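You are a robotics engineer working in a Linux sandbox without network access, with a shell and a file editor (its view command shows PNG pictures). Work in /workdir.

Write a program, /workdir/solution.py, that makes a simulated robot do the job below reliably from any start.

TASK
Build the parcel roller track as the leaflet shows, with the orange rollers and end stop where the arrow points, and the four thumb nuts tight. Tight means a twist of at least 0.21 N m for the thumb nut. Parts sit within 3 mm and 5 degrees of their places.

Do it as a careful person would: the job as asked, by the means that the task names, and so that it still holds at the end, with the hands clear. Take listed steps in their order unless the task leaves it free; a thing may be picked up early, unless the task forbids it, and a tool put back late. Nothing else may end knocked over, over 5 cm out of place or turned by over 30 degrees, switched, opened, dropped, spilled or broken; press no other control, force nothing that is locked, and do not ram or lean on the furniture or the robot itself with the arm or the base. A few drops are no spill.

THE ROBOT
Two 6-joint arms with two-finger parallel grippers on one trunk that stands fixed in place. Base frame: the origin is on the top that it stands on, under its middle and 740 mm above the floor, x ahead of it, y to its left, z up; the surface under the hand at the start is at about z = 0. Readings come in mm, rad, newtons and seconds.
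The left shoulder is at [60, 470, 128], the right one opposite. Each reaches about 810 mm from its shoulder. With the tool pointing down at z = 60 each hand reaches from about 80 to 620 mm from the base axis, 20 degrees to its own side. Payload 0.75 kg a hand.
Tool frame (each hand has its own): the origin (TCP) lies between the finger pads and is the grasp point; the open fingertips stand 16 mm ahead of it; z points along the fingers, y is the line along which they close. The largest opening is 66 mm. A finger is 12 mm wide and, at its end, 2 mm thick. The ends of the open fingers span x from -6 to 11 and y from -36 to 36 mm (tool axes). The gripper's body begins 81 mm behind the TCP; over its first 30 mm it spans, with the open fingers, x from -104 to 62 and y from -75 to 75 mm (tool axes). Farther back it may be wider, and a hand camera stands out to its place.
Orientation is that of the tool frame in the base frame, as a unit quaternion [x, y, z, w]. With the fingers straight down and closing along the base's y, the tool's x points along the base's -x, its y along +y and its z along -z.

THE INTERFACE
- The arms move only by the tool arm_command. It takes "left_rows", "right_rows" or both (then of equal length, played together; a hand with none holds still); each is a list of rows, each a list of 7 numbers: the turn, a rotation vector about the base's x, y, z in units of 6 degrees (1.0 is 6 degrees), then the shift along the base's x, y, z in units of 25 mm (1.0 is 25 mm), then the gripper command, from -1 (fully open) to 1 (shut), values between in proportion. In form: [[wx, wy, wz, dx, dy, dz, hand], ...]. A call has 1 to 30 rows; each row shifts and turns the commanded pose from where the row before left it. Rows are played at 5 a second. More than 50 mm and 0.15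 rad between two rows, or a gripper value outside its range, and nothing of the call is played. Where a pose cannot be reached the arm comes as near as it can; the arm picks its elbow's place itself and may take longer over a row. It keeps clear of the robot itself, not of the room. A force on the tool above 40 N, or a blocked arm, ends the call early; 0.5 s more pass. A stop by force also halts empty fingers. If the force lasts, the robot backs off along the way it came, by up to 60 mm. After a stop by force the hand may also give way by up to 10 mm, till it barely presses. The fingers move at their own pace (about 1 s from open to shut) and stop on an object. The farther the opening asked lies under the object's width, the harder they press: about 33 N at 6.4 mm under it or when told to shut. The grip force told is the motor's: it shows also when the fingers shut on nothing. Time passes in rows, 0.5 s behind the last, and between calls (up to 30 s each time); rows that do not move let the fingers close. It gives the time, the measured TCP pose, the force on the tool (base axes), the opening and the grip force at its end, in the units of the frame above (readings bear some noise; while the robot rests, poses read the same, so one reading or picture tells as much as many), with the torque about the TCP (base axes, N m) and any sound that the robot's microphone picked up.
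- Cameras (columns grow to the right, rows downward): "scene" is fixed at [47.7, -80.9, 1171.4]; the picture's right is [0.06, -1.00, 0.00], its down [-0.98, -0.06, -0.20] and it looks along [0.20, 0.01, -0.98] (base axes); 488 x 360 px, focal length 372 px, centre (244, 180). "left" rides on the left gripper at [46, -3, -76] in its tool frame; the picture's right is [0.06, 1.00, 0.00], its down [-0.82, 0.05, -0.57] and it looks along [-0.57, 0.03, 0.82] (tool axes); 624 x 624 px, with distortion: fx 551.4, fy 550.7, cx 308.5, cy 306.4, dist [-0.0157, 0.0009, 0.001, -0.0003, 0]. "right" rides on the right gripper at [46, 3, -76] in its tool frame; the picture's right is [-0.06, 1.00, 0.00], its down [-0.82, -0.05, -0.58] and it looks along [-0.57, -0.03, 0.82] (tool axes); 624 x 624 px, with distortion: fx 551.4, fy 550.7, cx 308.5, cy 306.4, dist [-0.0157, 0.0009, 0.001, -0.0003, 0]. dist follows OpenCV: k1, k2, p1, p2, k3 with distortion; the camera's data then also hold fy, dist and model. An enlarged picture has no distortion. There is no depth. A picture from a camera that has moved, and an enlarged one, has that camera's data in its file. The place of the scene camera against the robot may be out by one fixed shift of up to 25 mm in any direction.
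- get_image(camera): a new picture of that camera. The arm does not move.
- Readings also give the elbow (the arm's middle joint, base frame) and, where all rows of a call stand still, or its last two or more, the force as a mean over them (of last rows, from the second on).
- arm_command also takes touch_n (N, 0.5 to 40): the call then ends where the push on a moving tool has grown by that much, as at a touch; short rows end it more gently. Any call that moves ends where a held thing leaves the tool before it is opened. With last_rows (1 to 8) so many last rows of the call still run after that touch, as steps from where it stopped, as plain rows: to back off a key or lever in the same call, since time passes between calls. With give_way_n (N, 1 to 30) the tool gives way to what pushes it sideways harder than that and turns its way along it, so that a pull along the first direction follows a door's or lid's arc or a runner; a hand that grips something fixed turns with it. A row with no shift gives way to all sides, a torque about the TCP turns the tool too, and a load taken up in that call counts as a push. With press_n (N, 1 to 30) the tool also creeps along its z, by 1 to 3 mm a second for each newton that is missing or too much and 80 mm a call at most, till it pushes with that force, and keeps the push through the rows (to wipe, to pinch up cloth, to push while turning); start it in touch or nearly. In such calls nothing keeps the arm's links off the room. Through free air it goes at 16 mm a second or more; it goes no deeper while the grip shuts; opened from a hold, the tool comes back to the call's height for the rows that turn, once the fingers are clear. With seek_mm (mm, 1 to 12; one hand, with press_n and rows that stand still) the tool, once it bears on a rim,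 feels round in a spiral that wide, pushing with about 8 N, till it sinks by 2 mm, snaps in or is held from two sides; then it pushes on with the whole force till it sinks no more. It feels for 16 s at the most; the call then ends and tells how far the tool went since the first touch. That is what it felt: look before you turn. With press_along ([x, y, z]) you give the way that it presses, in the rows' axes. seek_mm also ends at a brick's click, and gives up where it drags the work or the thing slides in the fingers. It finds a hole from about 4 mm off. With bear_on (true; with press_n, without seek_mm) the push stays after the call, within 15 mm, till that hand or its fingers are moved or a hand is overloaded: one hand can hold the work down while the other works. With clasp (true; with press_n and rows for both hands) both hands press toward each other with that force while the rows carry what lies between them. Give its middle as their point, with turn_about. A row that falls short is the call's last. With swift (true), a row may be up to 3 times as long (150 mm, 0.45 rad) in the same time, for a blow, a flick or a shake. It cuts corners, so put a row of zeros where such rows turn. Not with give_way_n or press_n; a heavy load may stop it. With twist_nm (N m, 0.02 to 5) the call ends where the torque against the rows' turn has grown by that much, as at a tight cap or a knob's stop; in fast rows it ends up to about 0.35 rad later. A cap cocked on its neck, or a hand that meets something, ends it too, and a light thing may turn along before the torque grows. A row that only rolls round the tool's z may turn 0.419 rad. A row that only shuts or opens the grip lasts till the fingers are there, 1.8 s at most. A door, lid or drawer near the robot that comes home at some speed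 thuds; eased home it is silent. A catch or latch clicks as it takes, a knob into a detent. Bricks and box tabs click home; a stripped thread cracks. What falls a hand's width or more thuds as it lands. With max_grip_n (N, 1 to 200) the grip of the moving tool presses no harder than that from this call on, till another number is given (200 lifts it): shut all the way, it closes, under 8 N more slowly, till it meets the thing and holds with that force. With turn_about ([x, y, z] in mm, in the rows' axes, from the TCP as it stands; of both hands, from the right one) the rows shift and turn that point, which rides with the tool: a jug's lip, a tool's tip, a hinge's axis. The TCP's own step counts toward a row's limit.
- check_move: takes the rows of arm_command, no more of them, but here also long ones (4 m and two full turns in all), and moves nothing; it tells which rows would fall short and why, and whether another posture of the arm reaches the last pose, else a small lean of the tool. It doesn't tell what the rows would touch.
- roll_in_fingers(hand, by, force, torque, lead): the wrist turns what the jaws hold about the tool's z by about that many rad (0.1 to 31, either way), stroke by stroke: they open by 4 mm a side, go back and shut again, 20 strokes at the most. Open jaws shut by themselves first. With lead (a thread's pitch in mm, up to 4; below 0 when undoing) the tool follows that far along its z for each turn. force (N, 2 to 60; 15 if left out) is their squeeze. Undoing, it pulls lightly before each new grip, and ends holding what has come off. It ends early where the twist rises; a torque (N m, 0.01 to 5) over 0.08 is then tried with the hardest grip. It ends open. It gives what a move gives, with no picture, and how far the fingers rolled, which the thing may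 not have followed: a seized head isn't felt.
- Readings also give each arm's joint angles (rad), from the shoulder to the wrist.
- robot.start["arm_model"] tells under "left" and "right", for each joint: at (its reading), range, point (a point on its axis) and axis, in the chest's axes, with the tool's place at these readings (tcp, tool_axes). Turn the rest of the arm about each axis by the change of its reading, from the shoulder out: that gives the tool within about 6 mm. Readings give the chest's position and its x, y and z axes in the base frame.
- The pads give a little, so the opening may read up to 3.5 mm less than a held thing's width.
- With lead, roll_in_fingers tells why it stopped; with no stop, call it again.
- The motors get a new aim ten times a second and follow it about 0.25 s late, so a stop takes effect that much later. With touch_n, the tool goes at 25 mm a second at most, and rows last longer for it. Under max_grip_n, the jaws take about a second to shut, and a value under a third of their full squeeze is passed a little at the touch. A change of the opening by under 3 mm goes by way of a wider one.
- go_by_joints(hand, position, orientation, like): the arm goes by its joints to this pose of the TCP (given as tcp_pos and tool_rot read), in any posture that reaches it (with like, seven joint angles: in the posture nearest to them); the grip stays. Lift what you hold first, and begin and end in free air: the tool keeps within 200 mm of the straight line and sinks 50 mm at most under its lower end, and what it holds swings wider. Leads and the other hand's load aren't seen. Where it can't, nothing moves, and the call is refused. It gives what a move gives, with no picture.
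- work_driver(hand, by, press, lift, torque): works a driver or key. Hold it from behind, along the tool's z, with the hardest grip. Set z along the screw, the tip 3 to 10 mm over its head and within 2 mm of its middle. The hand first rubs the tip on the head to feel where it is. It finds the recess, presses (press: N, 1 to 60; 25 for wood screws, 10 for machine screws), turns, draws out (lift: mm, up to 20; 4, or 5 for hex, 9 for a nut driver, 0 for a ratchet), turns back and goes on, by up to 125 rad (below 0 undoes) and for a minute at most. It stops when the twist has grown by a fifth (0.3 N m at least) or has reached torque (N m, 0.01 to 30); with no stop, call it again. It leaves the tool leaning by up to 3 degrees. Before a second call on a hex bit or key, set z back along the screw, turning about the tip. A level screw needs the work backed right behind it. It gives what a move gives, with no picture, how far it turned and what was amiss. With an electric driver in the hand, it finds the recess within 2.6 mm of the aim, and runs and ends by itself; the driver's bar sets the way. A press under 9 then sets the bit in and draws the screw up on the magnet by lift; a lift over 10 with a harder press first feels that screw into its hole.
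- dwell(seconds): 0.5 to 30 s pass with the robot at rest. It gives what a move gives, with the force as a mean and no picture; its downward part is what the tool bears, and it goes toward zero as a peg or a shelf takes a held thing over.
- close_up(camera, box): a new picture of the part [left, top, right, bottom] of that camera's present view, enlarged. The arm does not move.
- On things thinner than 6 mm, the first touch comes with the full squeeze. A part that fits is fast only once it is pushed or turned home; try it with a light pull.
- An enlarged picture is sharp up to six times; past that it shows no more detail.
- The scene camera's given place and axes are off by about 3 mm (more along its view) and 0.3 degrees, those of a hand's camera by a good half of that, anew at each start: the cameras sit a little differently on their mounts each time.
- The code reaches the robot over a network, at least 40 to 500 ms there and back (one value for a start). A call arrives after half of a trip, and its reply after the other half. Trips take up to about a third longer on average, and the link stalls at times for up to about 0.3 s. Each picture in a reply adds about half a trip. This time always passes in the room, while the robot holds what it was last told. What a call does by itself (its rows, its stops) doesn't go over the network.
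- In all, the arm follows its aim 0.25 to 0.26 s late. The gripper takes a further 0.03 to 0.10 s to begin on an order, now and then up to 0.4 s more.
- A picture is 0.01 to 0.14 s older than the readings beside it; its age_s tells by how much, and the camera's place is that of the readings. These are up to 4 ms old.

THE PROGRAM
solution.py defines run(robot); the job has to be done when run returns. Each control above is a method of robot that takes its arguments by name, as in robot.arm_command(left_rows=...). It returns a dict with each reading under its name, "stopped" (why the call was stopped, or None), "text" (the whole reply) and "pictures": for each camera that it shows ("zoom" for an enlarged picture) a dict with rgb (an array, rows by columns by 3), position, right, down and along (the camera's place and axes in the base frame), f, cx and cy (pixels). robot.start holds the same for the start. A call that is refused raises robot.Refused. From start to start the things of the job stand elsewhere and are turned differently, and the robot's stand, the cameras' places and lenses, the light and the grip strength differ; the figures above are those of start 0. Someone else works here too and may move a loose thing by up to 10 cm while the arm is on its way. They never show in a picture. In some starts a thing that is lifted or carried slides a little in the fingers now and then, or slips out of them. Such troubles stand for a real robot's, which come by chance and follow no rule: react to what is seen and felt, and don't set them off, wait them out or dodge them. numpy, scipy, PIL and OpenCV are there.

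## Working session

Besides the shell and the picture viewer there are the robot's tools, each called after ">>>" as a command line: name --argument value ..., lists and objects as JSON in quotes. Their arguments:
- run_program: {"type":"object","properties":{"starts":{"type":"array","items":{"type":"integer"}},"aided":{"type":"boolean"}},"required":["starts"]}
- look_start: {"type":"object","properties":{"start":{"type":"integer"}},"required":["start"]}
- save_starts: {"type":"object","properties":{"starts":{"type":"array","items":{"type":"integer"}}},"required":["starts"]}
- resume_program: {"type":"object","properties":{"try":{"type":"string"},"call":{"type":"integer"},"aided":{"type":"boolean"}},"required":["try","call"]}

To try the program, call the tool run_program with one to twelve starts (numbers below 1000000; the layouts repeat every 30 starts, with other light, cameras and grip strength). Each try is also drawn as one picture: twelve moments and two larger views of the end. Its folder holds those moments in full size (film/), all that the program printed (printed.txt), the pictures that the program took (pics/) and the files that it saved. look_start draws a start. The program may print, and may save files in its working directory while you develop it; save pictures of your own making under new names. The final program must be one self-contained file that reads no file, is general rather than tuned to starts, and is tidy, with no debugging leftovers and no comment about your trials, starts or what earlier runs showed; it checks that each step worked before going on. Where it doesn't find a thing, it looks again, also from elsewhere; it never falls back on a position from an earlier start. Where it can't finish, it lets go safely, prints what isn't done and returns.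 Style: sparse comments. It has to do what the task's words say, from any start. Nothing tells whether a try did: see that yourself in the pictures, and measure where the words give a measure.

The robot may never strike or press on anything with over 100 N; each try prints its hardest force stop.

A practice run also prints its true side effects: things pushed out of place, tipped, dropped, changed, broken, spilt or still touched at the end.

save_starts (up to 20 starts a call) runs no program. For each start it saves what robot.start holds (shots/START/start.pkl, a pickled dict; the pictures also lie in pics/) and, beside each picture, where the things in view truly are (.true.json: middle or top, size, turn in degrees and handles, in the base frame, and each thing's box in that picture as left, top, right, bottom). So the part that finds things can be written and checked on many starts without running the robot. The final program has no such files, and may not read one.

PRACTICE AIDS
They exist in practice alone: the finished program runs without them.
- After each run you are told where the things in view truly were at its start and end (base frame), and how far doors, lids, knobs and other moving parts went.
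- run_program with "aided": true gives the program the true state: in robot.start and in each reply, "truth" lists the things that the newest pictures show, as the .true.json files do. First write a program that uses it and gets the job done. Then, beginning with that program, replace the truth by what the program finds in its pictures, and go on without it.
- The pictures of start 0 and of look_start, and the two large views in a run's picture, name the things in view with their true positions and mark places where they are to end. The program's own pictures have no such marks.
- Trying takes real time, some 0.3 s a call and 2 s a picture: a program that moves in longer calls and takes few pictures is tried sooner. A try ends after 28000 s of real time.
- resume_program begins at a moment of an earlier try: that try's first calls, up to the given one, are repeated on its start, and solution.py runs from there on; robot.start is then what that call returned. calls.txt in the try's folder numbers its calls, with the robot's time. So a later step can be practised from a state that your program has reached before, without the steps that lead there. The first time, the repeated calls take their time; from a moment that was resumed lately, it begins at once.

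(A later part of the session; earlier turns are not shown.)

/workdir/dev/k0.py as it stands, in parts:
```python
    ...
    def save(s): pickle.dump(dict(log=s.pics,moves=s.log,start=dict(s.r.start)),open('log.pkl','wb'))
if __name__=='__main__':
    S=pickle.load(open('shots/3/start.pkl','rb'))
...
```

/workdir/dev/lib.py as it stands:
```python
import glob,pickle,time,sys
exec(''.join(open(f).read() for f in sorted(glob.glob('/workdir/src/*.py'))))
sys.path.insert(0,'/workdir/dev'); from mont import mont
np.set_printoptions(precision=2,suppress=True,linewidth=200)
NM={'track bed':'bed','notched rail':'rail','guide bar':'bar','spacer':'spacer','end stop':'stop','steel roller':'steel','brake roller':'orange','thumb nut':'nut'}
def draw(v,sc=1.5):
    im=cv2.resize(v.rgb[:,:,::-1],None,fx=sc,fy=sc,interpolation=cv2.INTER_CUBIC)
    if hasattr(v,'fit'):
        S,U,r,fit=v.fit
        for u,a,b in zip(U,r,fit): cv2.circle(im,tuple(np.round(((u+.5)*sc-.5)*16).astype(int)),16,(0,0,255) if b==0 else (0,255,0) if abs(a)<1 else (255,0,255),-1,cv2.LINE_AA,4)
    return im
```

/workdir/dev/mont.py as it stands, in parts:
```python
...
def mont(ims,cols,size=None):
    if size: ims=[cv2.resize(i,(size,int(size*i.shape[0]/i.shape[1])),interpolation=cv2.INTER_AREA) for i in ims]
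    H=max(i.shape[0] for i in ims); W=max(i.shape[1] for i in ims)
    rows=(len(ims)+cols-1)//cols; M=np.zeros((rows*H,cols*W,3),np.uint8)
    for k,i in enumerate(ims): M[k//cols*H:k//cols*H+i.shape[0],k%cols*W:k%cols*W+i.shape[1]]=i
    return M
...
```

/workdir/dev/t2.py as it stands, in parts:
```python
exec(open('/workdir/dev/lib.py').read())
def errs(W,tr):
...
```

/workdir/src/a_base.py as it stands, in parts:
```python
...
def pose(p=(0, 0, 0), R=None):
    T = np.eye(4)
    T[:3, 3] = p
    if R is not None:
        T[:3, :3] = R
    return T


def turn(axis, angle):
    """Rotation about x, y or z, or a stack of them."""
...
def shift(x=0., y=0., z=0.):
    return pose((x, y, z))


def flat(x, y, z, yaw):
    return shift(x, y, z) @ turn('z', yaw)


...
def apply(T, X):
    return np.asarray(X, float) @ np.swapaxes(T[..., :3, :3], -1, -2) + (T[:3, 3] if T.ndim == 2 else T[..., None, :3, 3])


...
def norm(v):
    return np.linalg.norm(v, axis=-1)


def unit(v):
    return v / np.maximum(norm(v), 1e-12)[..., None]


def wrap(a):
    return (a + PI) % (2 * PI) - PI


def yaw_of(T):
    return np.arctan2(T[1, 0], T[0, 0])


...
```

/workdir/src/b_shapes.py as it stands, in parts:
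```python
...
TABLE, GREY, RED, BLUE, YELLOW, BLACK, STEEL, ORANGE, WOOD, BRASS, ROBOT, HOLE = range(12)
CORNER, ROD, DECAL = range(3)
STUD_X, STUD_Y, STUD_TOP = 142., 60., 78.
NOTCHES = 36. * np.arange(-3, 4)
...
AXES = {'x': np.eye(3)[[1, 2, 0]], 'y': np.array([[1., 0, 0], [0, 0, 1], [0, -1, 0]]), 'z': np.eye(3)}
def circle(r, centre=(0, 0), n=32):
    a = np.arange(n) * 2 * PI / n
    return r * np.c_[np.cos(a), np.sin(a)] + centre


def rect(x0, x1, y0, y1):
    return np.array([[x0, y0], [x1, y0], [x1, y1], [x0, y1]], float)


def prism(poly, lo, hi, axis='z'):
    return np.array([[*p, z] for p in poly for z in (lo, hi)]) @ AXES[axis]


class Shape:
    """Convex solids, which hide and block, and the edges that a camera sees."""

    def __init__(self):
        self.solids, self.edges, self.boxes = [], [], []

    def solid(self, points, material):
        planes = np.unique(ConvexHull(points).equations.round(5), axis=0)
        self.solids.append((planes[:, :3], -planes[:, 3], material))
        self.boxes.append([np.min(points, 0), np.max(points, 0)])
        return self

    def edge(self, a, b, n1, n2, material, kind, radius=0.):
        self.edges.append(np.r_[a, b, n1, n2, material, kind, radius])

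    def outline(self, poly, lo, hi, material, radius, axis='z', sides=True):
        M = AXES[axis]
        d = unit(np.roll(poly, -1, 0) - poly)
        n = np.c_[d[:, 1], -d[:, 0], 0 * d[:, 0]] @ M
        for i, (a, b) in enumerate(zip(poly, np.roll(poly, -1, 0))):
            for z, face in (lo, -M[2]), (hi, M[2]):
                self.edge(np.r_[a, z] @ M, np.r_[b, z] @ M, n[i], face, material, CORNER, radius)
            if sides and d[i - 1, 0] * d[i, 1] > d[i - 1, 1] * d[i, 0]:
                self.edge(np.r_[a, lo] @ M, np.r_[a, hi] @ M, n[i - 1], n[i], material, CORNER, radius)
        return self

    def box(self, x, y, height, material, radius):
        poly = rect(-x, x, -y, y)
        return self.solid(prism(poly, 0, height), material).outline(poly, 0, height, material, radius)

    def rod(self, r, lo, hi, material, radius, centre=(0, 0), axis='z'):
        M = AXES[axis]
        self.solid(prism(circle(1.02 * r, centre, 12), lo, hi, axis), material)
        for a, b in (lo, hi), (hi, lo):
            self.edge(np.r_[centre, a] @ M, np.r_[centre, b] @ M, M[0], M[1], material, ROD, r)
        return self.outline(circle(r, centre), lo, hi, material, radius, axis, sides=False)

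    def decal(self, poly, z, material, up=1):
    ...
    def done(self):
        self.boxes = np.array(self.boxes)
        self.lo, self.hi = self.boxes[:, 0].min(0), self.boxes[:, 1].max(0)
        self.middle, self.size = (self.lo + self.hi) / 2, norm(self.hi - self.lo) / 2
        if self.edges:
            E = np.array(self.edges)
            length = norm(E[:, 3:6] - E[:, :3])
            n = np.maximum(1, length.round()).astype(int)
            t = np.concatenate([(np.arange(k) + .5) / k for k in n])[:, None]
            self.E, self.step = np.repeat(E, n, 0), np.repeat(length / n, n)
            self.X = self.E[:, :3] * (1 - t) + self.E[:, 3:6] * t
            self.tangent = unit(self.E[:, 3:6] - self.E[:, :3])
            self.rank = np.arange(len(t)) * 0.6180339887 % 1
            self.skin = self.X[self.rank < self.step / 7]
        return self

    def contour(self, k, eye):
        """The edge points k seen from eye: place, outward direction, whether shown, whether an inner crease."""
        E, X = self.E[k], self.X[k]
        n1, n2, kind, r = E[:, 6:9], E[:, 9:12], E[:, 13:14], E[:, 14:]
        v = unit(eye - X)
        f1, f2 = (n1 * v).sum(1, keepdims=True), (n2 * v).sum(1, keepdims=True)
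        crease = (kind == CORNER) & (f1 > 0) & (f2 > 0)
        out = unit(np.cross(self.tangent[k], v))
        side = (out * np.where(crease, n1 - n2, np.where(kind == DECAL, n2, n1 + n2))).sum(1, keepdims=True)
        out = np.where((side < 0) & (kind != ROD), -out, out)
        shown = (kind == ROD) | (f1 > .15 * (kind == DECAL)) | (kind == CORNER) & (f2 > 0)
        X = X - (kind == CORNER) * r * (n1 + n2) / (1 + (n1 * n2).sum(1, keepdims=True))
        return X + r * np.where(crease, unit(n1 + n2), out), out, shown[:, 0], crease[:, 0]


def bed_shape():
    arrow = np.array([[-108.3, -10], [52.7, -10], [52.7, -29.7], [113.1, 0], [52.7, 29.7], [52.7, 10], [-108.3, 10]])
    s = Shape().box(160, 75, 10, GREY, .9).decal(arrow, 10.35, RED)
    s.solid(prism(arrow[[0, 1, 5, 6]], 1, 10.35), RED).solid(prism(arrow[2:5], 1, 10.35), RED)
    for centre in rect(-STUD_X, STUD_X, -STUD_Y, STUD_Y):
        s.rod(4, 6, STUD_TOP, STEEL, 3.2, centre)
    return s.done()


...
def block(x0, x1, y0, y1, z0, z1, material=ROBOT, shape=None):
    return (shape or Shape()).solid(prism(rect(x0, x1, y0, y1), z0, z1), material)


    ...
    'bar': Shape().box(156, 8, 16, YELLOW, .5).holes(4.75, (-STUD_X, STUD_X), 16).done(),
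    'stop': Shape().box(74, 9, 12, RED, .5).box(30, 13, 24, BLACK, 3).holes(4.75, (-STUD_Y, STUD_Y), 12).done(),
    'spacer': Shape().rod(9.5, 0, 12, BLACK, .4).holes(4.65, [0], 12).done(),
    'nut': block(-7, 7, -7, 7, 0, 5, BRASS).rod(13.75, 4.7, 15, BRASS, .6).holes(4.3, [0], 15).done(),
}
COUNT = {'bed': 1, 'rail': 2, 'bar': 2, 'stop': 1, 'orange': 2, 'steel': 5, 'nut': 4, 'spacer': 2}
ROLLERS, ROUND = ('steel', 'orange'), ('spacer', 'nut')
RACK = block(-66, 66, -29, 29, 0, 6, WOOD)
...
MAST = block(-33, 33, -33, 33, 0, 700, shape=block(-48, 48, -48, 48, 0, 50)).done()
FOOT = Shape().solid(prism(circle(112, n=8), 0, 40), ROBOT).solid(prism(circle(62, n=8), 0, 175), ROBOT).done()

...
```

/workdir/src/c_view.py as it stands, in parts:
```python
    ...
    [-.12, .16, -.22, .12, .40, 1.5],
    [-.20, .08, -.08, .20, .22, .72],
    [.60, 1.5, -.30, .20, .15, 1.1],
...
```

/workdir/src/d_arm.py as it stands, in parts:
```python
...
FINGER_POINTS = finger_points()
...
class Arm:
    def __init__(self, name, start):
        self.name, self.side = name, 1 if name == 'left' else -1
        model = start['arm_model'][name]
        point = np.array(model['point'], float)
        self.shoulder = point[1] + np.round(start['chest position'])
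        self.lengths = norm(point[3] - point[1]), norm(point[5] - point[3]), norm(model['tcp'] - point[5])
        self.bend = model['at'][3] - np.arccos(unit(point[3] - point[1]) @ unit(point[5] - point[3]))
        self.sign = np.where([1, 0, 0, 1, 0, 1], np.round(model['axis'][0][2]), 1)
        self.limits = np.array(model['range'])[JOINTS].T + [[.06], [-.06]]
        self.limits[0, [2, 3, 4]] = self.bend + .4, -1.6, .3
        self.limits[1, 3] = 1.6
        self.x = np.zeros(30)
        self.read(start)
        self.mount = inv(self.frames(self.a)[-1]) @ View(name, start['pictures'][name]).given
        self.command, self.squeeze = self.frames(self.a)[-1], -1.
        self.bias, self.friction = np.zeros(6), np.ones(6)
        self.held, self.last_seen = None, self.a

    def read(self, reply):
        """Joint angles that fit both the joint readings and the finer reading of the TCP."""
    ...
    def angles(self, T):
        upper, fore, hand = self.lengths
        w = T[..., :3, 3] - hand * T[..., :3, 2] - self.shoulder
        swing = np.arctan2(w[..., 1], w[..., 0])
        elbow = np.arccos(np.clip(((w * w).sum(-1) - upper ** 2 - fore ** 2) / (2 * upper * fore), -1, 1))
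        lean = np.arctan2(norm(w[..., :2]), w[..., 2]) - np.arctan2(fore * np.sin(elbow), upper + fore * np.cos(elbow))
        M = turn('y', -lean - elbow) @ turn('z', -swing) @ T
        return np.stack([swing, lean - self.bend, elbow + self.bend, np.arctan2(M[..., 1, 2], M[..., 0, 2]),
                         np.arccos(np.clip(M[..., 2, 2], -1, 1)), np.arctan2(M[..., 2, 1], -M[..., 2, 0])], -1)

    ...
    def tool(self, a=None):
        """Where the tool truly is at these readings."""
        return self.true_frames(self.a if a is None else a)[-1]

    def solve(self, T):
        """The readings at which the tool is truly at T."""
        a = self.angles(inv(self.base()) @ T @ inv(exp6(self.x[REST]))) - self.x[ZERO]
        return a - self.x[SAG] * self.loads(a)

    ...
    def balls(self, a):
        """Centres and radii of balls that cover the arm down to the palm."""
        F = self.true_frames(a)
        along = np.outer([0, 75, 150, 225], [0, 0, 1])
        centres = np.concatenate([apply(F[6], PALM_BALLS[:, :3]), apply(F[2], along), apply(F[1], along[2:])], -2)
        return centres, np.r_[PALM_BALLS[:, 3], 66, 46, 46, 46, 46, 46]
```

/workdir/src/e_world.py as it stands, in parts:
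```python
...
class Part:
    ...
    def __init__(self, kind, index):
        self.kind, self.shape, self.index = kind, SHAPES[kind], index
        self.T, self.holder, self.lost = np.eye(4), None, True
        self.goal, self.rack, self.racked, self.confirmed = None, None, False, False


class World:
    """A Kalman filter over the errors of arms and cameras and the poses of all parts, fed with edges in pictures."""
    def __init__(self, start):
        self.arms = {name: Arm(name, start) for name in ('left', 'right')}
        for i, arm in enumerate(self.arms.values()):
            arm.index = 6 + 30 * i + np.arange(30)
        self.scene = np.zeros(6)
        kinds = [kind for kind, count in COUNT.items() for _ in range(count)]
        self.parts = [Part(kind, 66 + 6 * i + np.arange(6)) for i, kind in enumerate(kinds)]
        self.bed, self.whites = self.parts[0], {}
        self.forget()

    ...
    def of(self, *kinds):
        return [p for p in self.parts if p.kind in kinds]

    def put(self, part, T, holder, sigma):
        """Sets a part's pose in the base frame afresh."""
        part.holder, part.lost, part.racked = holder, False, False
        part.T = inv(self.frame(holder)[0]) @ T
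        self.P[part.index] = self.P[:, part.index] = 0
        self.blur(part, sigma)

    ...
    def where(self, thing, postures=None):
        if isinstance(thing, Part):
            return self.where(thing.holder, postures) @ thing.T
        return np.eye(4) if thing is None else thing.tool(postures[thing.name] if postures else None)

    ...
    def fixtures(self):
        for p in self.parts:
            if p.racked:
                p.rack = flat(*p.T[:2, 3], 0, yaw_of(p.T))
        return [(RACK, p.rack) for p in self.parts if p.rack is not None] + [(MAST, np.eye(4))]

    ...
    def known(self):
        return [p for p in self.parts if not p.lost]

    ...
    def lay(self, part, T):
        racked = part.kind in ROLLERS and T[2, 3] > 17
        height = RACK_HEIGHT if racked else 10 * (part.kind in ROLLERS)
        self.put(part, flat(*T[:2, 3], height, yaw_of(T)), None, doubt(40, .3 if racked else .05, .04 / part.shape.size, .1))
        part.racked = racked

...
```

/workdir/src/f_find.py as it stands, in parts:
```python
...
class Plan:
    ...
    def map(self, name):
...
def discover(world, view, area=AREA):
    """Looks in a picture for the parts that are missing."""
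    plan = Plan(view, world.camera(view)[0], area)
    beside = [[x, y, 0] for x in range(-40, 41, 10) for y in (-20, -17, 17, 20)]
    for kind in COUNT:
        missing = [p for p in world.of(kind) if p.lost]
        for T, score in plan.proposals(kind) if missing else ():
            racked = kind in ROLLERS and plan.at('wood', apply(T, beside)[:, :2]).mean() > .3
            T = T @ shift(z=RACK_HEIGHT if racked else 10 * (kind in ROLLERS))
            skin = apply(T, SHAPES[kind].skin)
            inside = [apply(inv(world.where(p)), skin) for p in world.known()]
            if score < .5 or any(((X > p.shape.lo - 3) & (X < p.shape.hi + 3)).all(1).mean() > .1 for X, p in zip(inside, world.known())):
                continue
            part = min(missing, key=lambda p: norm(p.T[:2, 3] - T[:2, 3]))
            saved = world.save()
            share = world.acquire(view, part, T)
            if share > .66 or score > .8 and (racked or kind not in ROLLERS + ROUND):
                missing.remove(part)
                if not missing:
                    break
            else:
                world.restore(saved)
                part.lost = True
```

View /workdir/view/a.png

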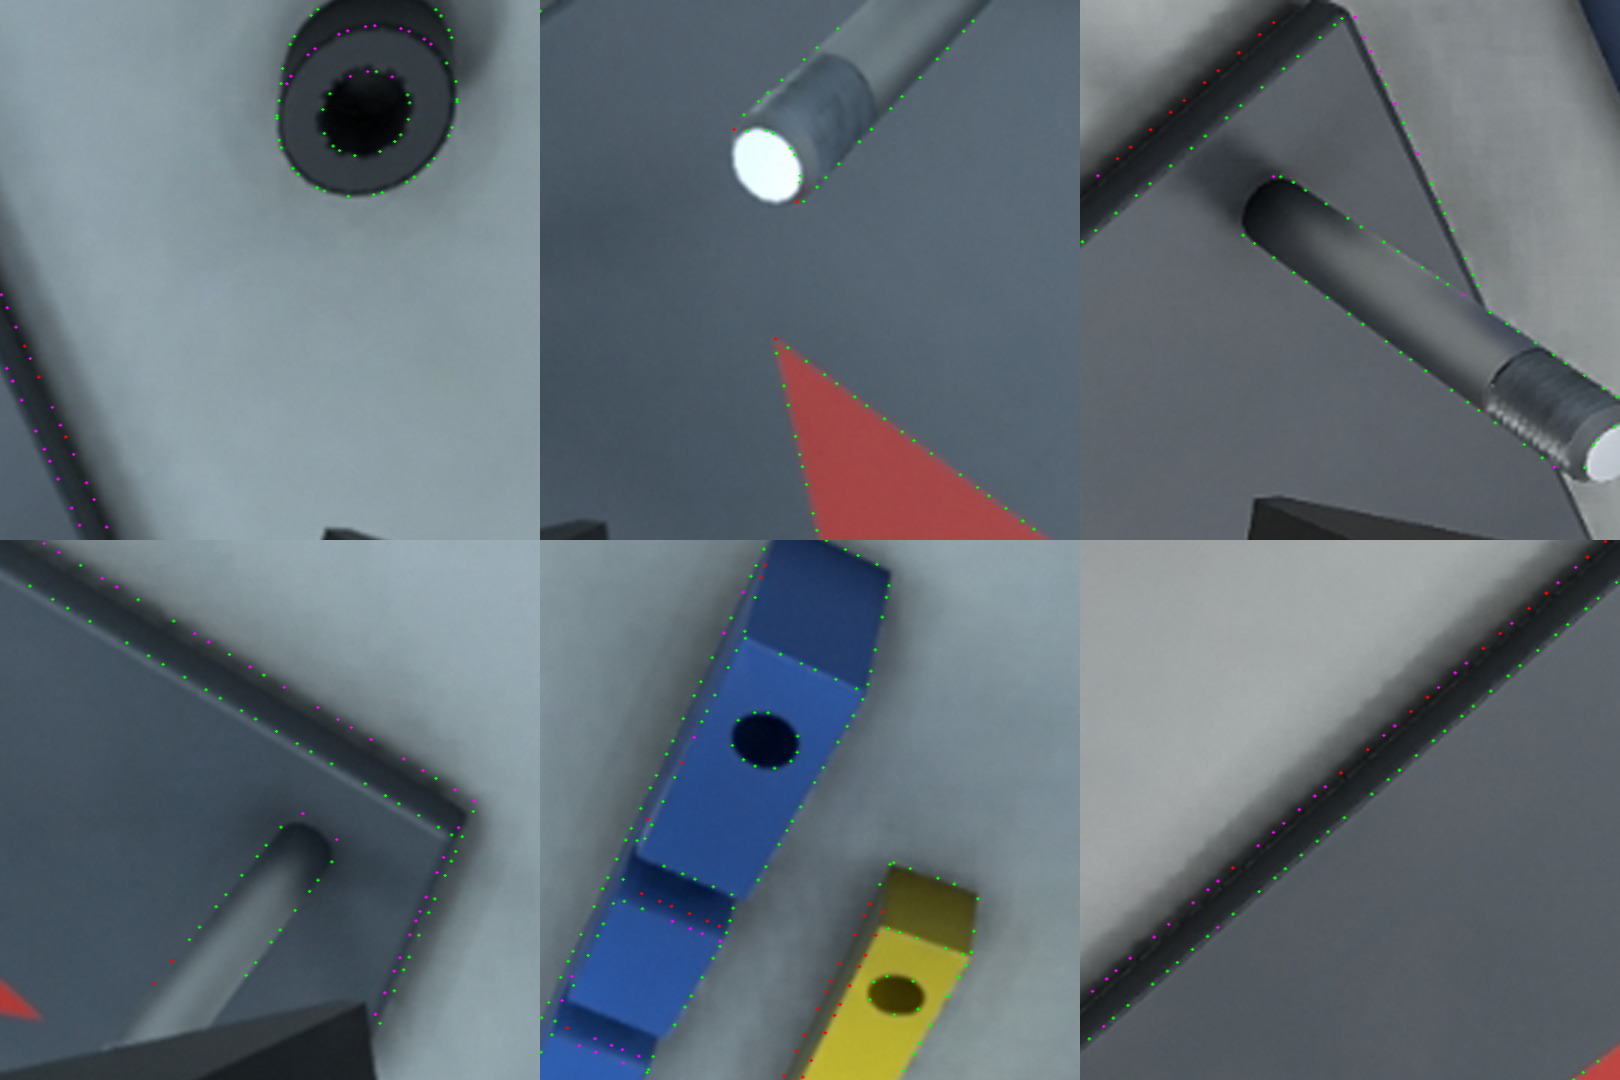

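```bash
cd /workdir; python3 - <<'E'
s=open('src/b_shapes.py').read()
s=s.replace('''    def __init__(self):
        self.solids, self.edges, self.boxes = [], [], []

    def solid(self, points, material):
        planes = np.unique(ConvexHull(points).equations.round(5), axis=0)
        self.solids.append((planes[:, :3], -planes[:, 3], material))
        self.boxes.append([np.min(points, 0), np.max(points, 0)])
        return self
''','''    def __init__(self, creases=True):
        self.solids, self.edges, self.boxes, self.rounding, self.creases = [], [], [], [], creases

    def solid(self, points, material, axis='z', radius=0.):
        planes = np.unique(ConvexHull(points).equations.round(5), axis=0)
        self.solids.append((planes[:, :3], -planes[:, 3], material))
        self.boxes.append([np.min(points, 0), np.max(points, 0)])
        self.rounding.append((AXES[axis], radius))
        return self
''')
s=s.replace('''    def outline(self, poly, lo, hi, material, radius, axis='z', sides=True):''','''    def outline(self, poly, lo, hi, material, radius, axis='z', sides=True, bottom=True):''')
s=s.replace('''            for z, face in (lo, -M[2]), (hi, M[2]):
''','''            for z, face in [(hi, M[2])] + [(lo, -M[2])] * bottom:
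''')
s=s.replace('''    def box(self, x, y, height, material, radius):
        poly = rect(-x, x, -y, y)
        return self.solid(prism(poly, 0, height), material).outline(poly, 0, height, material, radius)
''','''    def box(self, x, y, height, material, radius, bottom=True):
        poly = rect(-x, x, -y, y)
        return self.solid(prism(poly, 0, height), material).outline(poly, 0, height, material, radius, bottom=bottom)
''')
s=s.replace('''        self.solid(prism(circle(1.02 * r, centre, 12), lo, hi, axis), material)
''','''        self.solid(prism(circle(1.02 * r, centre, 12), lo, hi, axis), material, axis, r)
''')
s=s.replace('''        return self.outline(circle(r, centre), lo, hi, material, radius, axis, sides=False)
''','''        return self if radius is None else self.outline(circle(r, centre), lo, hi, material, radius, axis, sides=False)

    def stud(self, centre):
        rim = np.c_[circle(3, centre, 24), np.full(24, STUD_TOP)]
        for a, b in zip(rim, np.roll(rim, -1, 0)):
            self.edge(a, b, unit(np.cross(unit(b - a), [0, 0, 1]) + [0, 0, 1]), [0, 0, 1], STEEL, CORNER)
        return self.rod(4, 10, STUD_TOP - 1, STEEL, None, centre).solid(prism(circle(3.1, centre, 8), 70, STUD_TOP), STEEL)
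''')
s=s.replace("Shape().box(160, 75, 10, GREY, .9).decal","Shape().box(160, 75, 10, GREY, .9, bottom=False).decal")
s=s.replace("        s.rod(4, 6, STUD_TOP, STEEL, 3.2, centre)\n","        s.stud(centre)\n")
s=s.replace(".box(30, 13, 24, BLACK, 3)",".box(30, 13, 24, BLACK, 3, bottom=False)")
s=s.replace("'nut': block(-7, 7, -7, 7, 0, 5, BRASS).rod(","'nut': block(-7, 7, -7, 7, 0, 5, BRASS, Shape(creases=False)).rod(")
s=s.replace("return X + r * np.where(crease, unit(n1 + n2), out), out, shown[:, 0], crease[:, 0]","shown &= ~crease | self.creases\n        return X + r * np.where(crease, unit(n1 + n2), out), out, shown[:, 0], crease[:, 0]")
s=s.replace("FOOT = Shape().solid(prism(circle(112, n=8), 0, 40), ROBOT).solid(prism(circle(62, n=8), 0, 175), ROBOT).done()",
"FOOT = Shape().rod(112, 0, 40, ROBOT, None).rod(62, 0, 175, ROBOT, None).done()\nLEAFLET = block(0, 150, -225, 225, 0, 340).done()")
s=s.replace("""            self.skin = self.X[self.rank < self.step / 7]
""","""            self.skin = self.X[self.rank < self.step / 12]
""")
open('src/b_shapes.py','w').write(s)

s=open('src/d_arm.py').read()
s=s.replace("self.bend + .4, -1.6, .3","self.bend + .48, -1.6, .3")
s=s.replace("/ (2 * upper * fore), -1, 1))","/ (2 * upper * fore), -1, np.cos(.36)))")
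open('src/d_arm.py','w').write(s)
s=open('src/c_view.py').read()
s=s.replace("[-.20, .08, -.08, .20, .22, .72]","[-.20, .08, -.08, .20, .12, .72]")
open('src/c_view.py','w').write(s)
E
cat > src/g_plan.py <<'E'


# ---------------------------------------------------------------- planning

class Trouble(Exception):
    pass


# For each kind: its width between the fingers, the height of the fingertips on it, and the offsets to try along it.
GRIPS = {'rail': (18, 6, (0, 18, -18)), 'bar': (16, 4, (0, 18, -18)), 'stop': (26, 5, (0,)), 'steel': (20, -8, (0,)),
         'orange': (20, -8, (0,)), 'spacer': (19, 2.5, (0,)), 'nut': (27.5, 3, (0,))}
PICK_GAP, PLACE_GAP, LIFT, HOVER = 12., 6., 65., 22.


def entry_height(kind):
    """How high a part is when it first meets the studs or the rails."""
    return 49. if kind in ROLLERS else STUD_TOP


def grasps(kind):
    """Tool poses in the part's frame, with their costs."""
    _, tips, offsets = GRIPS[kind]
    return [(shift(x, 0, tips + 6 * abs(np.sin(p * DEG))) @ turn('y', p * DEG) @ DOWN @ shift(2.5, 0, -16), (p / 15) ** 2 + abs(x) / 30)
            for x in offsets for p in (0, 10, -10, 20, -20, 30, -30)]


def symmetries(kind):
    """Turns that leave a part the same, with their costs."""
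    yaws = np.arange(0, 360, 15 if kind in ROUND else 180) * DEG
    rolls = (0, 10, -10, 17, -17, 25, -25) if kind in ROLLERS else (0,)
    return np.array([turn('z', y) @ turn('x', r * DEG) for y in yaws for r in rolls]), np.tile(np.square(rolls) / 150, len(yaws))


class Space:
    """What an arm has to keep clear of."""

    def __init__(self, world, arm, ignore=None, alone=False):
        self.arm, self.other = arm, None
        bodies = [(p.shape, world.where(p)) for p in world.parts if p.found and p is not ignore and p.holder is not arm]
        bodies += world.fixtures() + [(FOOT, pose(a.shoulder * [1, 1, 0])) for a in world.arms.values()]
        bodies += [(LEAFLET, T) for T in world.leaflets()]
        boxes = [(T[:3, :3] @ M.T, apply(T, box.mean(0)), abs(M @ (box[1] - box[0])) / 2, r)
                 for shape, T in bodies for box, (M, r) in zip(shape.boxes, shape.rounding)]
        self.R, self.centre, self.half, self.radius = map(np.array, zip(*boxes))
        self.extent = (abs(self.R) @ self.half[..., None])[..., 0]
        if not alone:
            other = world.other(arm)
            centres, radii = other.balls(other.a)
            tips = apply(other.tool(), [[0, y, z] for y in (-30, 30) for z in (-5, -50)])
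            self.other = np.vstack([centres, tips]), np.r_[radii, 25, 25, 38, 38]

    def distance(self, X, horizon):
        """From each point to the nearest thing, up to the horizon."""
        flat_X = X.reshape(-1, 3)
        least = np.full(len(flat_X), float(horizon))
        lo, hi = self.centre - self.extent - horizon, self.centre + self.extent + horizon
        for i in np.flatnonzero(((lo < flat_X.max(0)) & (hi > flat_X.min(0))).all(1)):
            q = abs((flat_X - self.centre[i]) @ self.R[i]) - self.half[i]
            across = np.hypot(*np.maximum(q[:, :2] + self.radius[i], 0).T) - self.radius[i]
            least = np.minimum(least, np.hypot(np.maximum(across, 0), np.maximum(q[:, 2], 0)))
        if self.other:
            for centre, r in zip(*self.other):
                least = np.minimum(least, norm(flat_X - centre) - r - 10)
        return least.reshape(X.shape[:-1])

    def clearance(self, A, width, held=None):
        """For a stack of postures: the room round the fingers and what they hold, and round the rest of the arm."""
        X = FINGER_POINTS + [0, width / 2, 0]
        X = np.vstack([X, X * [1, -1, 1]] + ([apply(held.T, held.shape.skin)] if held else []))
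        centres, radii = self.arm.balls(A)
        arm = np.minimum(self.distance(centres, 130), centres[..., 2] - 30) - radii
        return self.distance(apply(self.arm.tool(A), X), 40).min(-1), arm.min(-1)

    def site_costs(self, poses, width, rise, sweep=False):
        """The cost of each tool pose as a place to work at, coming from rise above it."""
        A = self.arm.solve(np.stack([shift(z=z) @ poses for z in (0, .3 * rise, .6 * rise, rise)], 1))
        if sweep:
            A = np.concatenate([A] + [A[:, :1] + [0, 0, 0, 0, 0, r] for r in (-1.6, -1.2, -.8, -.4, .4, .8, 1.2, 1.6)], 1)
        room, cost = self.arm.room(A).min(1), np.full(len(poses), np.inf)
        k = np.flatnonzero(room > 0)
        if len(k):
            fingers, rest = (c.min(1) for c in self.clearance(A[k], width))
            tight = 4 / (fingers + .3) + 15 / np.maximum(rest, 1) + .25 / (room[k] + .1) + .1 * A[k, 0, 5] ** 2
            cost[k] = np.where((fingers > .7) & (rest > 8), tight, np.inf)
        return cost

    def route(self, goal):
        """Postures that lead the arm to the goal through free air."""
        arm = self.arm

        def room(A):
            return np.minimum(*self.clearance(A, arm.width, arm.held))

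        def free(a, b, margin):
            A = np.linspace(a, b, int(abs(b - a) @ [25, 25, 18, 8, 10, 8]) + 2)
            return room(A).min() >= margin and arm.tool(A)[:, 2, 3].min() > min(100, *arm.tool(A[[0, -1]])[:, 2, 3]) - 5

        def raised(a, z):
            T = arm.tool(a)
            b = arm.solve(shift(z=max(0, z - T[2, 3])) @ T)
            return np.clip(a + wrap(b - a), arm.limits[0] - .05, arm.limits[1] + .05)

        ends = np.clip(room(np.array([arm.a, goal])) - 3, -1, 20)
        if free(arm.a, goal, 20):
            return [goal]
        rng = np.random.default_rng(0)
        for detours in 0, 40:
            for z in 135, 170, 220, 280:
                a, b = raised(arm.a, z), raised(goal, z)
                if not (free(arm.a, a, ends[0]) and free(b, goal, ends[1])):
                    continue
                if free(a, b, 18):
                    return [a, b, goal]
                for k in range(detours):
                    via = a + (b - a) * rng.uniform(0, 1, 6) + rng.normal(0, .15 + k / 60, 6) * [1, .5, .5, 0, 0, 1]
                    via[3:5] = (a + b)[3] / 2, ((a + b)[[1, 2, 4]].sum() / 2) - via[1] - via[2]
                    if arm.room(via) > 0 and free(a, via, 18) and free(via, b, 18):
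                        return [a, via, b, goal]
        raise Trouble('no free way for the %s arm' % arm.name)

    def viewpoints(self, target, distances, margin):
        """Free postures in which the arm's camera looks at the target."""
        leans = [turn('y', p * DEG) @ turn('x', r * DEG) for p, r in ((0, 0), (-18, 0), (18, 0), (-10, 14), (-10, -14), (-32, 0))]
        poses = np.array([flat(*target, az * DEG) @ lean @ DOWN @ shift(.57 * d - 46, 0, 76 - .82 * d)
                          for d in distances for az in range(0, 360, 20) for lean in leans])
        A = self.arm.solve(poses)
        A = A[(self.arm.room(A) > .1) & (poses[:, 2, 3] > 100 + margin) & (abs(poses[:, 1, 3]) < 620) & (poses[:, 0, 3] > 60)]
        return A[np.minimum(*self.clearance(A, 66)) >= margin] if len(A) else A


class Move:
    """An arm takes a part by a grasp, after the turn spin, and brings it to the pose end."""

    def __init__(self, cost=np.inf, arm=None, part=None, grasp=None, spin=None, end=None, goal=None):
        self.cost, self.arm, self.part, self.grasp, self.spin, self.end, self.goal = cost, arm, part, grasp, spin, end, goal


def options(space, kind, T, width, rise, threaded=False):
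    """For each grasp, the least cost of working at a part's pose T, and the turn that gives it."""
    G, (S, extra) = np.array([g for g, _ in grasps(kind)]), symmetries(kind)
    G = G[:1] if threaded else G
    cost = np.full((len(grasps(kind)), len(S)), np.inf)
    cost[:len(G)] = space.site_costs((T @ S @ G[:, None]).reshape(-1, 4, 4), width, rise, threaded).reshape(len(G), -1) + extra
    return cost.min(1), S[cost.argmin(1)]


def pick_options(world, arm, part, T=None):
    space = Space(world, arm, part, alone=True)
    return options(space, part.kind, world.where(part) if T is None else T, GRIPS[part.kind][0] + PICK_GAP, LIFT)


def place_options(world, arm, kind, goal):
    rise = entry_height(kind) + HOVER - goal[2, 3]
    return options(Space(world, arm, alone=True), kind, world.where(world.bed) @ goal, GRIPS[kind][0] + PLACE_GAP, rise, kind == 'nut')


def combine(arm, part, pick, place, end, goal=None):
    G, extra = zip(*grasps(part.kind))
    total = pick[0] + place[0] + extra
    k = total.argmin()
    return Move(total[k], arm, part, G[k], pick[1][k], end @ place[1][k], goal)


def relay(world, part, picks, takers):
    """A move to a free spot on the table from which another arm can take the part on."""
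    arms, best, tried = list(world.arms.values()), Move(), 0
    spots = np.array([flat(x, y, 10 * (part.kind in ROLLERS), yaw) for x in range(110, 540, 15) for y in range(-260, 320, 15)
                      for yaw in ([0] if part.kind in ROUND else [0, PI / 2])])
    reach = np.max([norm(spots[:, :2, 3] - a.shoulder[:2]) for a in arms], 0)
    spots, reach = spots[reach < 660], reach[reach < 660]
    room = Space(world, arms[0], part, alone=True).distance(apply(spots, part.shape.skin[::3]), 40).min(1)
    for k in np.argsort(np.maximum(reach, 545) - 2.5 * room):
        if room[k] < 12 or tried > 8 and best.arm or tried > 60:
            continue
        tried += 1
        there = {arm: pick_options(world, arm, part, spots[k]) for arm in arms}
        for arm, place in takers.items():
            giver = world.other(arm)
            move = combine(giver, part, picks[giver], there[giver], spots[k])
            move.cost += combine(arm, part, there[arm], place, spots[k]).cost + 60 / room[k]
            best = min(best, move, key=lambda m: m.cost)
    return best


def next_move(world, kind, goals):
    """Shares the loose parts of a kind out among the goals, and gives the hardest of those moves."""
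    arms = list(world.arms.values())
    parts = [p for p in world.of(kind) if p.goal is None and not p.lost]
    picks = [{arm: pick_options(world, arm, p) for arm in arms} for p in parts]
    places = [{arm: place_options(world, arm, kind, g) for arm in arms} for g in goals]
    moves = [[min((combine(arm, p, pick[arm], place[arm], g, g) for arm in arms), key=lambda m: m.cost)
              for g, place in zip(goals, places)] for p, pick in zip(parts, picks)]
    cost = np.minimum([[m.cost for m in row] for row in moves], 100)
    pairs = sorted(zip(*linear_sum_assignment(cost)), key=lambda ij: (cost[ij] == 100, -cost[ij]))
    for i, j in pairs:
        move = moves[i][j] if cost[i, j] < 100 else relay(world, parts[i], picks[i], places[j])
        if move.cost < np.inf:
            return move
    raise Trouble('no arm can bring a %s to its place' % kind)
E
python3 - <<'E'
s=open('/workdir/src/e_world.py').read()
s=s.replace("self.goal, self.rack, self.racked, self.confirmed = None, None, False, False","self.goal, self.rack, self.racked, self.found = None, None, False, False")
s=s.replace('''    def put(self, part, T, holder, sigma):''','''    def other(self, arm):
        return self.arms['right' if arm.name == 'left' else 'left']

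    def leaflets(self):
        """The leaflet leans just behind the parts that lie between the racks, and those of the next jobs are in line with it."""
        racks = [p.rack[1, 3] for p in self.parts if p.rack is not None] + [self.bed.T[1, 3] + y for y in (-350, 350)]
        middle = (min(racks) + max(racks)) / 2
        X = np.vstack([apply(p.T, p.shape.skin) for p in self.parts if p.found and p.holder is None])
        self.back = max(self.back, X[abs(X[:, 1] - middle) < 205, 0].max() + 8)
        return [shift(self.back, middle + y, 0) @ turn('y', .55) for y in (-790, 0, 790)]

    def put(self, part, T, holder, sigma):''')
s=s.replace("self.bed, self.whites = self.parts[0], {}","self.bed, self.whites, self.back = self.parts[0], {}, 0")
open('/workdir/src/e_world.py','w').write(s)
s=open('/workdir/src/f_find.py').read()
s=s.replace("                missing.remove(part)\n","                part.found = True\n                missing.remove(part)\n")
open('/workdir/src/f_find.py','w').write(s)
s=open('/workdir/src/b_shapes.py').read()
s=s.replace("ROLLERS, ROUND =","""GOALS = {
    'rail': [shift(0, y, 10) for y in (-STUD_Y, STUD_Y)],
    'steel': [flat(x, 0, 32.7, PI / 2) for x in NOTCHES[:5]],
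    'orange': [flat(x, 0, 32.7, PI / 2) for x in NOTCHES[5:]],
    'bar': [shift(0, y, 40) for y in (-STUD_Y, STUD_Y)],
    'stop': [flat(STUD_X, 0, 56, PI / 2)],
    'spacer': [shift(-STUD_X, y, 56) for y in (-STUD_Y, STUD_Y)],
    'nut': [shift(x, y, 68) for x, y in rect(-STUD_X, STUD_X, -STUD_Y, STUD_Y)],
}
ROLLERS, ROUND =""")
open('/workdir/src/b_shapes.py','w').write(s)
E
cat > dev/t6.py <<'E'
exec(open('/workdir/dev/lib.py').read())
import json
def truth_world(n):
    S=pickle.load(open('shots/%d/start.pkl'%n,'rb')); W=World(S); tr=[]
    for c in('scene','left','right'):
        J=json.load(open('shots/%d/pics/000_%s.true.json'%(n,c))); J=J if isinstance(J,list) else J['things']
        for t in J:
            if not any(t['name']==q['name'] and t['centre']==q['centre'] for q in tr): tr.append(t)
    for t in tr:
        k=NM[t['name']]; p=[p for p in W.of(k) if p.lost][0]
        W.lay(p,flat(*t['centre'][:2],t['centre'][2],(t['yaw']+90*(k in ROLLERS+('stop',)))*DEG)); p.found=True
    return W
if __name__=='__main__':
  for n in eval(sys.argv[1]):
    W=truth_world(n); out=[]; t=time.time(); W.fixtures()
    for kind,goals in GOALS.items():
        goals=list(goals)
        while goals and any(p.goal is None and not p.lost for p in W.of(kind)):
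            try: m=next_move(W,kind,goals)
            except Trouble as e: out.append('FAIL-'+kind); break
            tilt=lambda T: np.arccos(-T[2,2])/DEG
            if m.goal is None: W.lay(m.part,m.end); out.append('RELAY-%s(%d,%d)%.0f'%(kind[:3],*m.end[:2,3],m.cost))
            else:
                W.put(m.part,W.bed.T@m.end,W.bed,np.zeros(6)); m.part.goal=m.goal; goals=[g for g in goals if g is not m.goal]
                if m.cost>9: out.append('%s%s:%.0f/%.0f°'%(kind[:3],m.arm.name[0],m.cost,tilt(m.end@m.grasp)))
    print(n,'%.0fs'%(time.time()-t),'bed %d,%d'%tuple(W.bed.T[:2,3]),'back %d'%W.back,' '.join(out),flush=True)
E
python3 dev/t6.py "range(0,30,2)" > /tmp/o1 2>&1 & python3 dev/t6.py "range(1,30,2)" > /tmp/o2 2>&1; wait; sort -n /tmp/o1 /tmp/o2
```

```text
0 18s bed 218,5 back 514 
1 21s bed 204,79 back 453 FAIL-stop
2 15s bed 194,13 back 519 
3 22s bed 224,5 back 511 FAIL-stop
4 31s bed 232,25 back 493 RELAY-spa(110,-50)8
5 83s bed 288,44 back 502 FAIL-stop FAIL-spacer
6 28s bed 293,2 back 514 FAIL-stop RELAY-nut(125,-50)7
7 20s bed 309,37 back 524 FAIL-stop
8 28s bed 251,60 back 474 RELAY-nut(110,55)8
9 69s bed 300,14 back 479 FAIL-nut
10 16s bed 177,0 back 512 
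11 22s bed 295,-4 back 511 FAIL-stop
12 26s bed 289,92 back 512 RELAY-spa(155,25)7
13 23s bed 296,33 back 512 FAIL-stop
14 18s bed 183,26 back 479 FAIL-stop
15 15s bed 243,81 back 460 
16 20s bed 153,37 back 521 FAIL-stop
17 19s bed 205,1 back 521 FAIL-stop
18 27s bed 270,43 back 519 RELAY-sto(125,-5)21 spar:10/30° RELAY-spa(125,40)6
19 15s bed 288,132 back 507 
20 18s bed 287,64 back 502 FAIL-stop
21 19s bed 247,10 back 517 FAIL-stop
22 18s bed 184,13 back 494 FAIL-stop
23 20s bed 191,41 back 465 FAIL-stop
24 18s bed 188,32 back 504 FAIL-stop
25 15s bed 301,10 back 513 
26 17s bed 264,43 back 464 RELAY-sto(125,-50)10 spar:10/30°
27 19s bed 217,10 back 509 FAIL-stop
28 16s bed 186,-28 back 519 
29 19s bed 229,86 back 471 FAIL-stop
```

```bash
cd /workdir; sed -i 's/0\].max() + 8)/0].max() + 18)/' src/e_world.py; python3 dev/t6.py "[1,3,5,6,7,11,13,14,16,17]" > /tmp/o1 2>&1 & python3 dev/t6.py "[9,18,20,21,22,23,24,26,27,29]" > /tmp/o2 2>&1; wait; sort -n /tmp/o1 /tmp/o2; python3 - <<'E'
import sys; sys.argv=['','[]']
exec(open('/workdir/dev/t6.py').read())
for n in (5,9):
    W=truth_world(n); print(n,[(p.kind,*p.T[:2,3].astype(int).tolist(),int(yaw_of(p.T)/DEG)) for p in W.known() if p.kind not in ROLLERS])
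E
```

```text
1 16s bed 204,79 back 463 
3 14s bed 224,5 back 521 RELAY-sto(350,-5)11
5 71s bed 288,44 back 512 FAIL-spacer
6 26s bed 293,2 back 524 RELAY-nut(125,55)8
7 15s bed 309,37 back 534 
9 64s bed 300,14 back 489 FAIL-nut
11 18s bed 295,-4 back 521 
13 20s bed 296,33 back 522 
14 17s bed 183,26 back 489 
16 19s bed 153,37 back 531 FAIL-stop
17 14s bed 205,1 back 531 RELAY-sto(365,-35)10
18 27s bed 270,43 back 529 RELAY-sto(125,-5)20 spar:10/30° RELAY-spa(125,-5)6
20 15s bed 287,64 back 512 RELAY-sto(125,40)11
21 16s bed 247,10 back 527 
22 17s bed 184,13 back 504 RELAY-sto(320,40)7
23 18s bed 191,41 back 475 RELAY-sto(320,10)7
24 20s bed 188,32 back 514 RELAY-sto(320,-35)9
26 19s bed 264,43 back 474 RELAY-sto(125,-65)8 spar:10/30°
27 17s bed 217,10 back 519 RELAY-sto(125,-140)9
29 15s bed 229,86 back 481 
5 [('bed', 288, 44, 94), ('rail', 320, 243, 179), ('rail', 299, -213, 3), ('bar', 263, 295, 177), ('bar', 425, -262, 1), ('stop', 478, 14, 96), ('nut', 415, 105, 22), ('spacer', 583, 271, -23), ('spacer', 310, -150, 173)]
9 [('bed', 300, 14, -88), ('rail', 315, 216, -4), ('rail', 381, -215, 0), ('bar', 346, 272, 1), ('bar', 360, -256, 2), ('stop', 448, 2, 80), ('nut', 440, 120, -171), ('nut', 583, 262, 54), ('spacer', 134, -194, 53), ('spacer', 107, -101, -96)]
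```

```bash
cd /workdir; python3 - <<'E'
import cv2,sys
sys.path.insert(0,'dev'); from mont import mont
import pickle
ims=[cv2.resize(pickle.load(open('shots/%d/start.pkl'%n,'rb'))['pictures']['scene']['rgb'][:,:,::-1],None,fx=2,fy=2,interpolation=cv2.INTER_CUBIC) for n in (5,9,16,18)]
cv2.imwrite('view/a.png',mont(ims,2))
E
```

```text
(no output)
```

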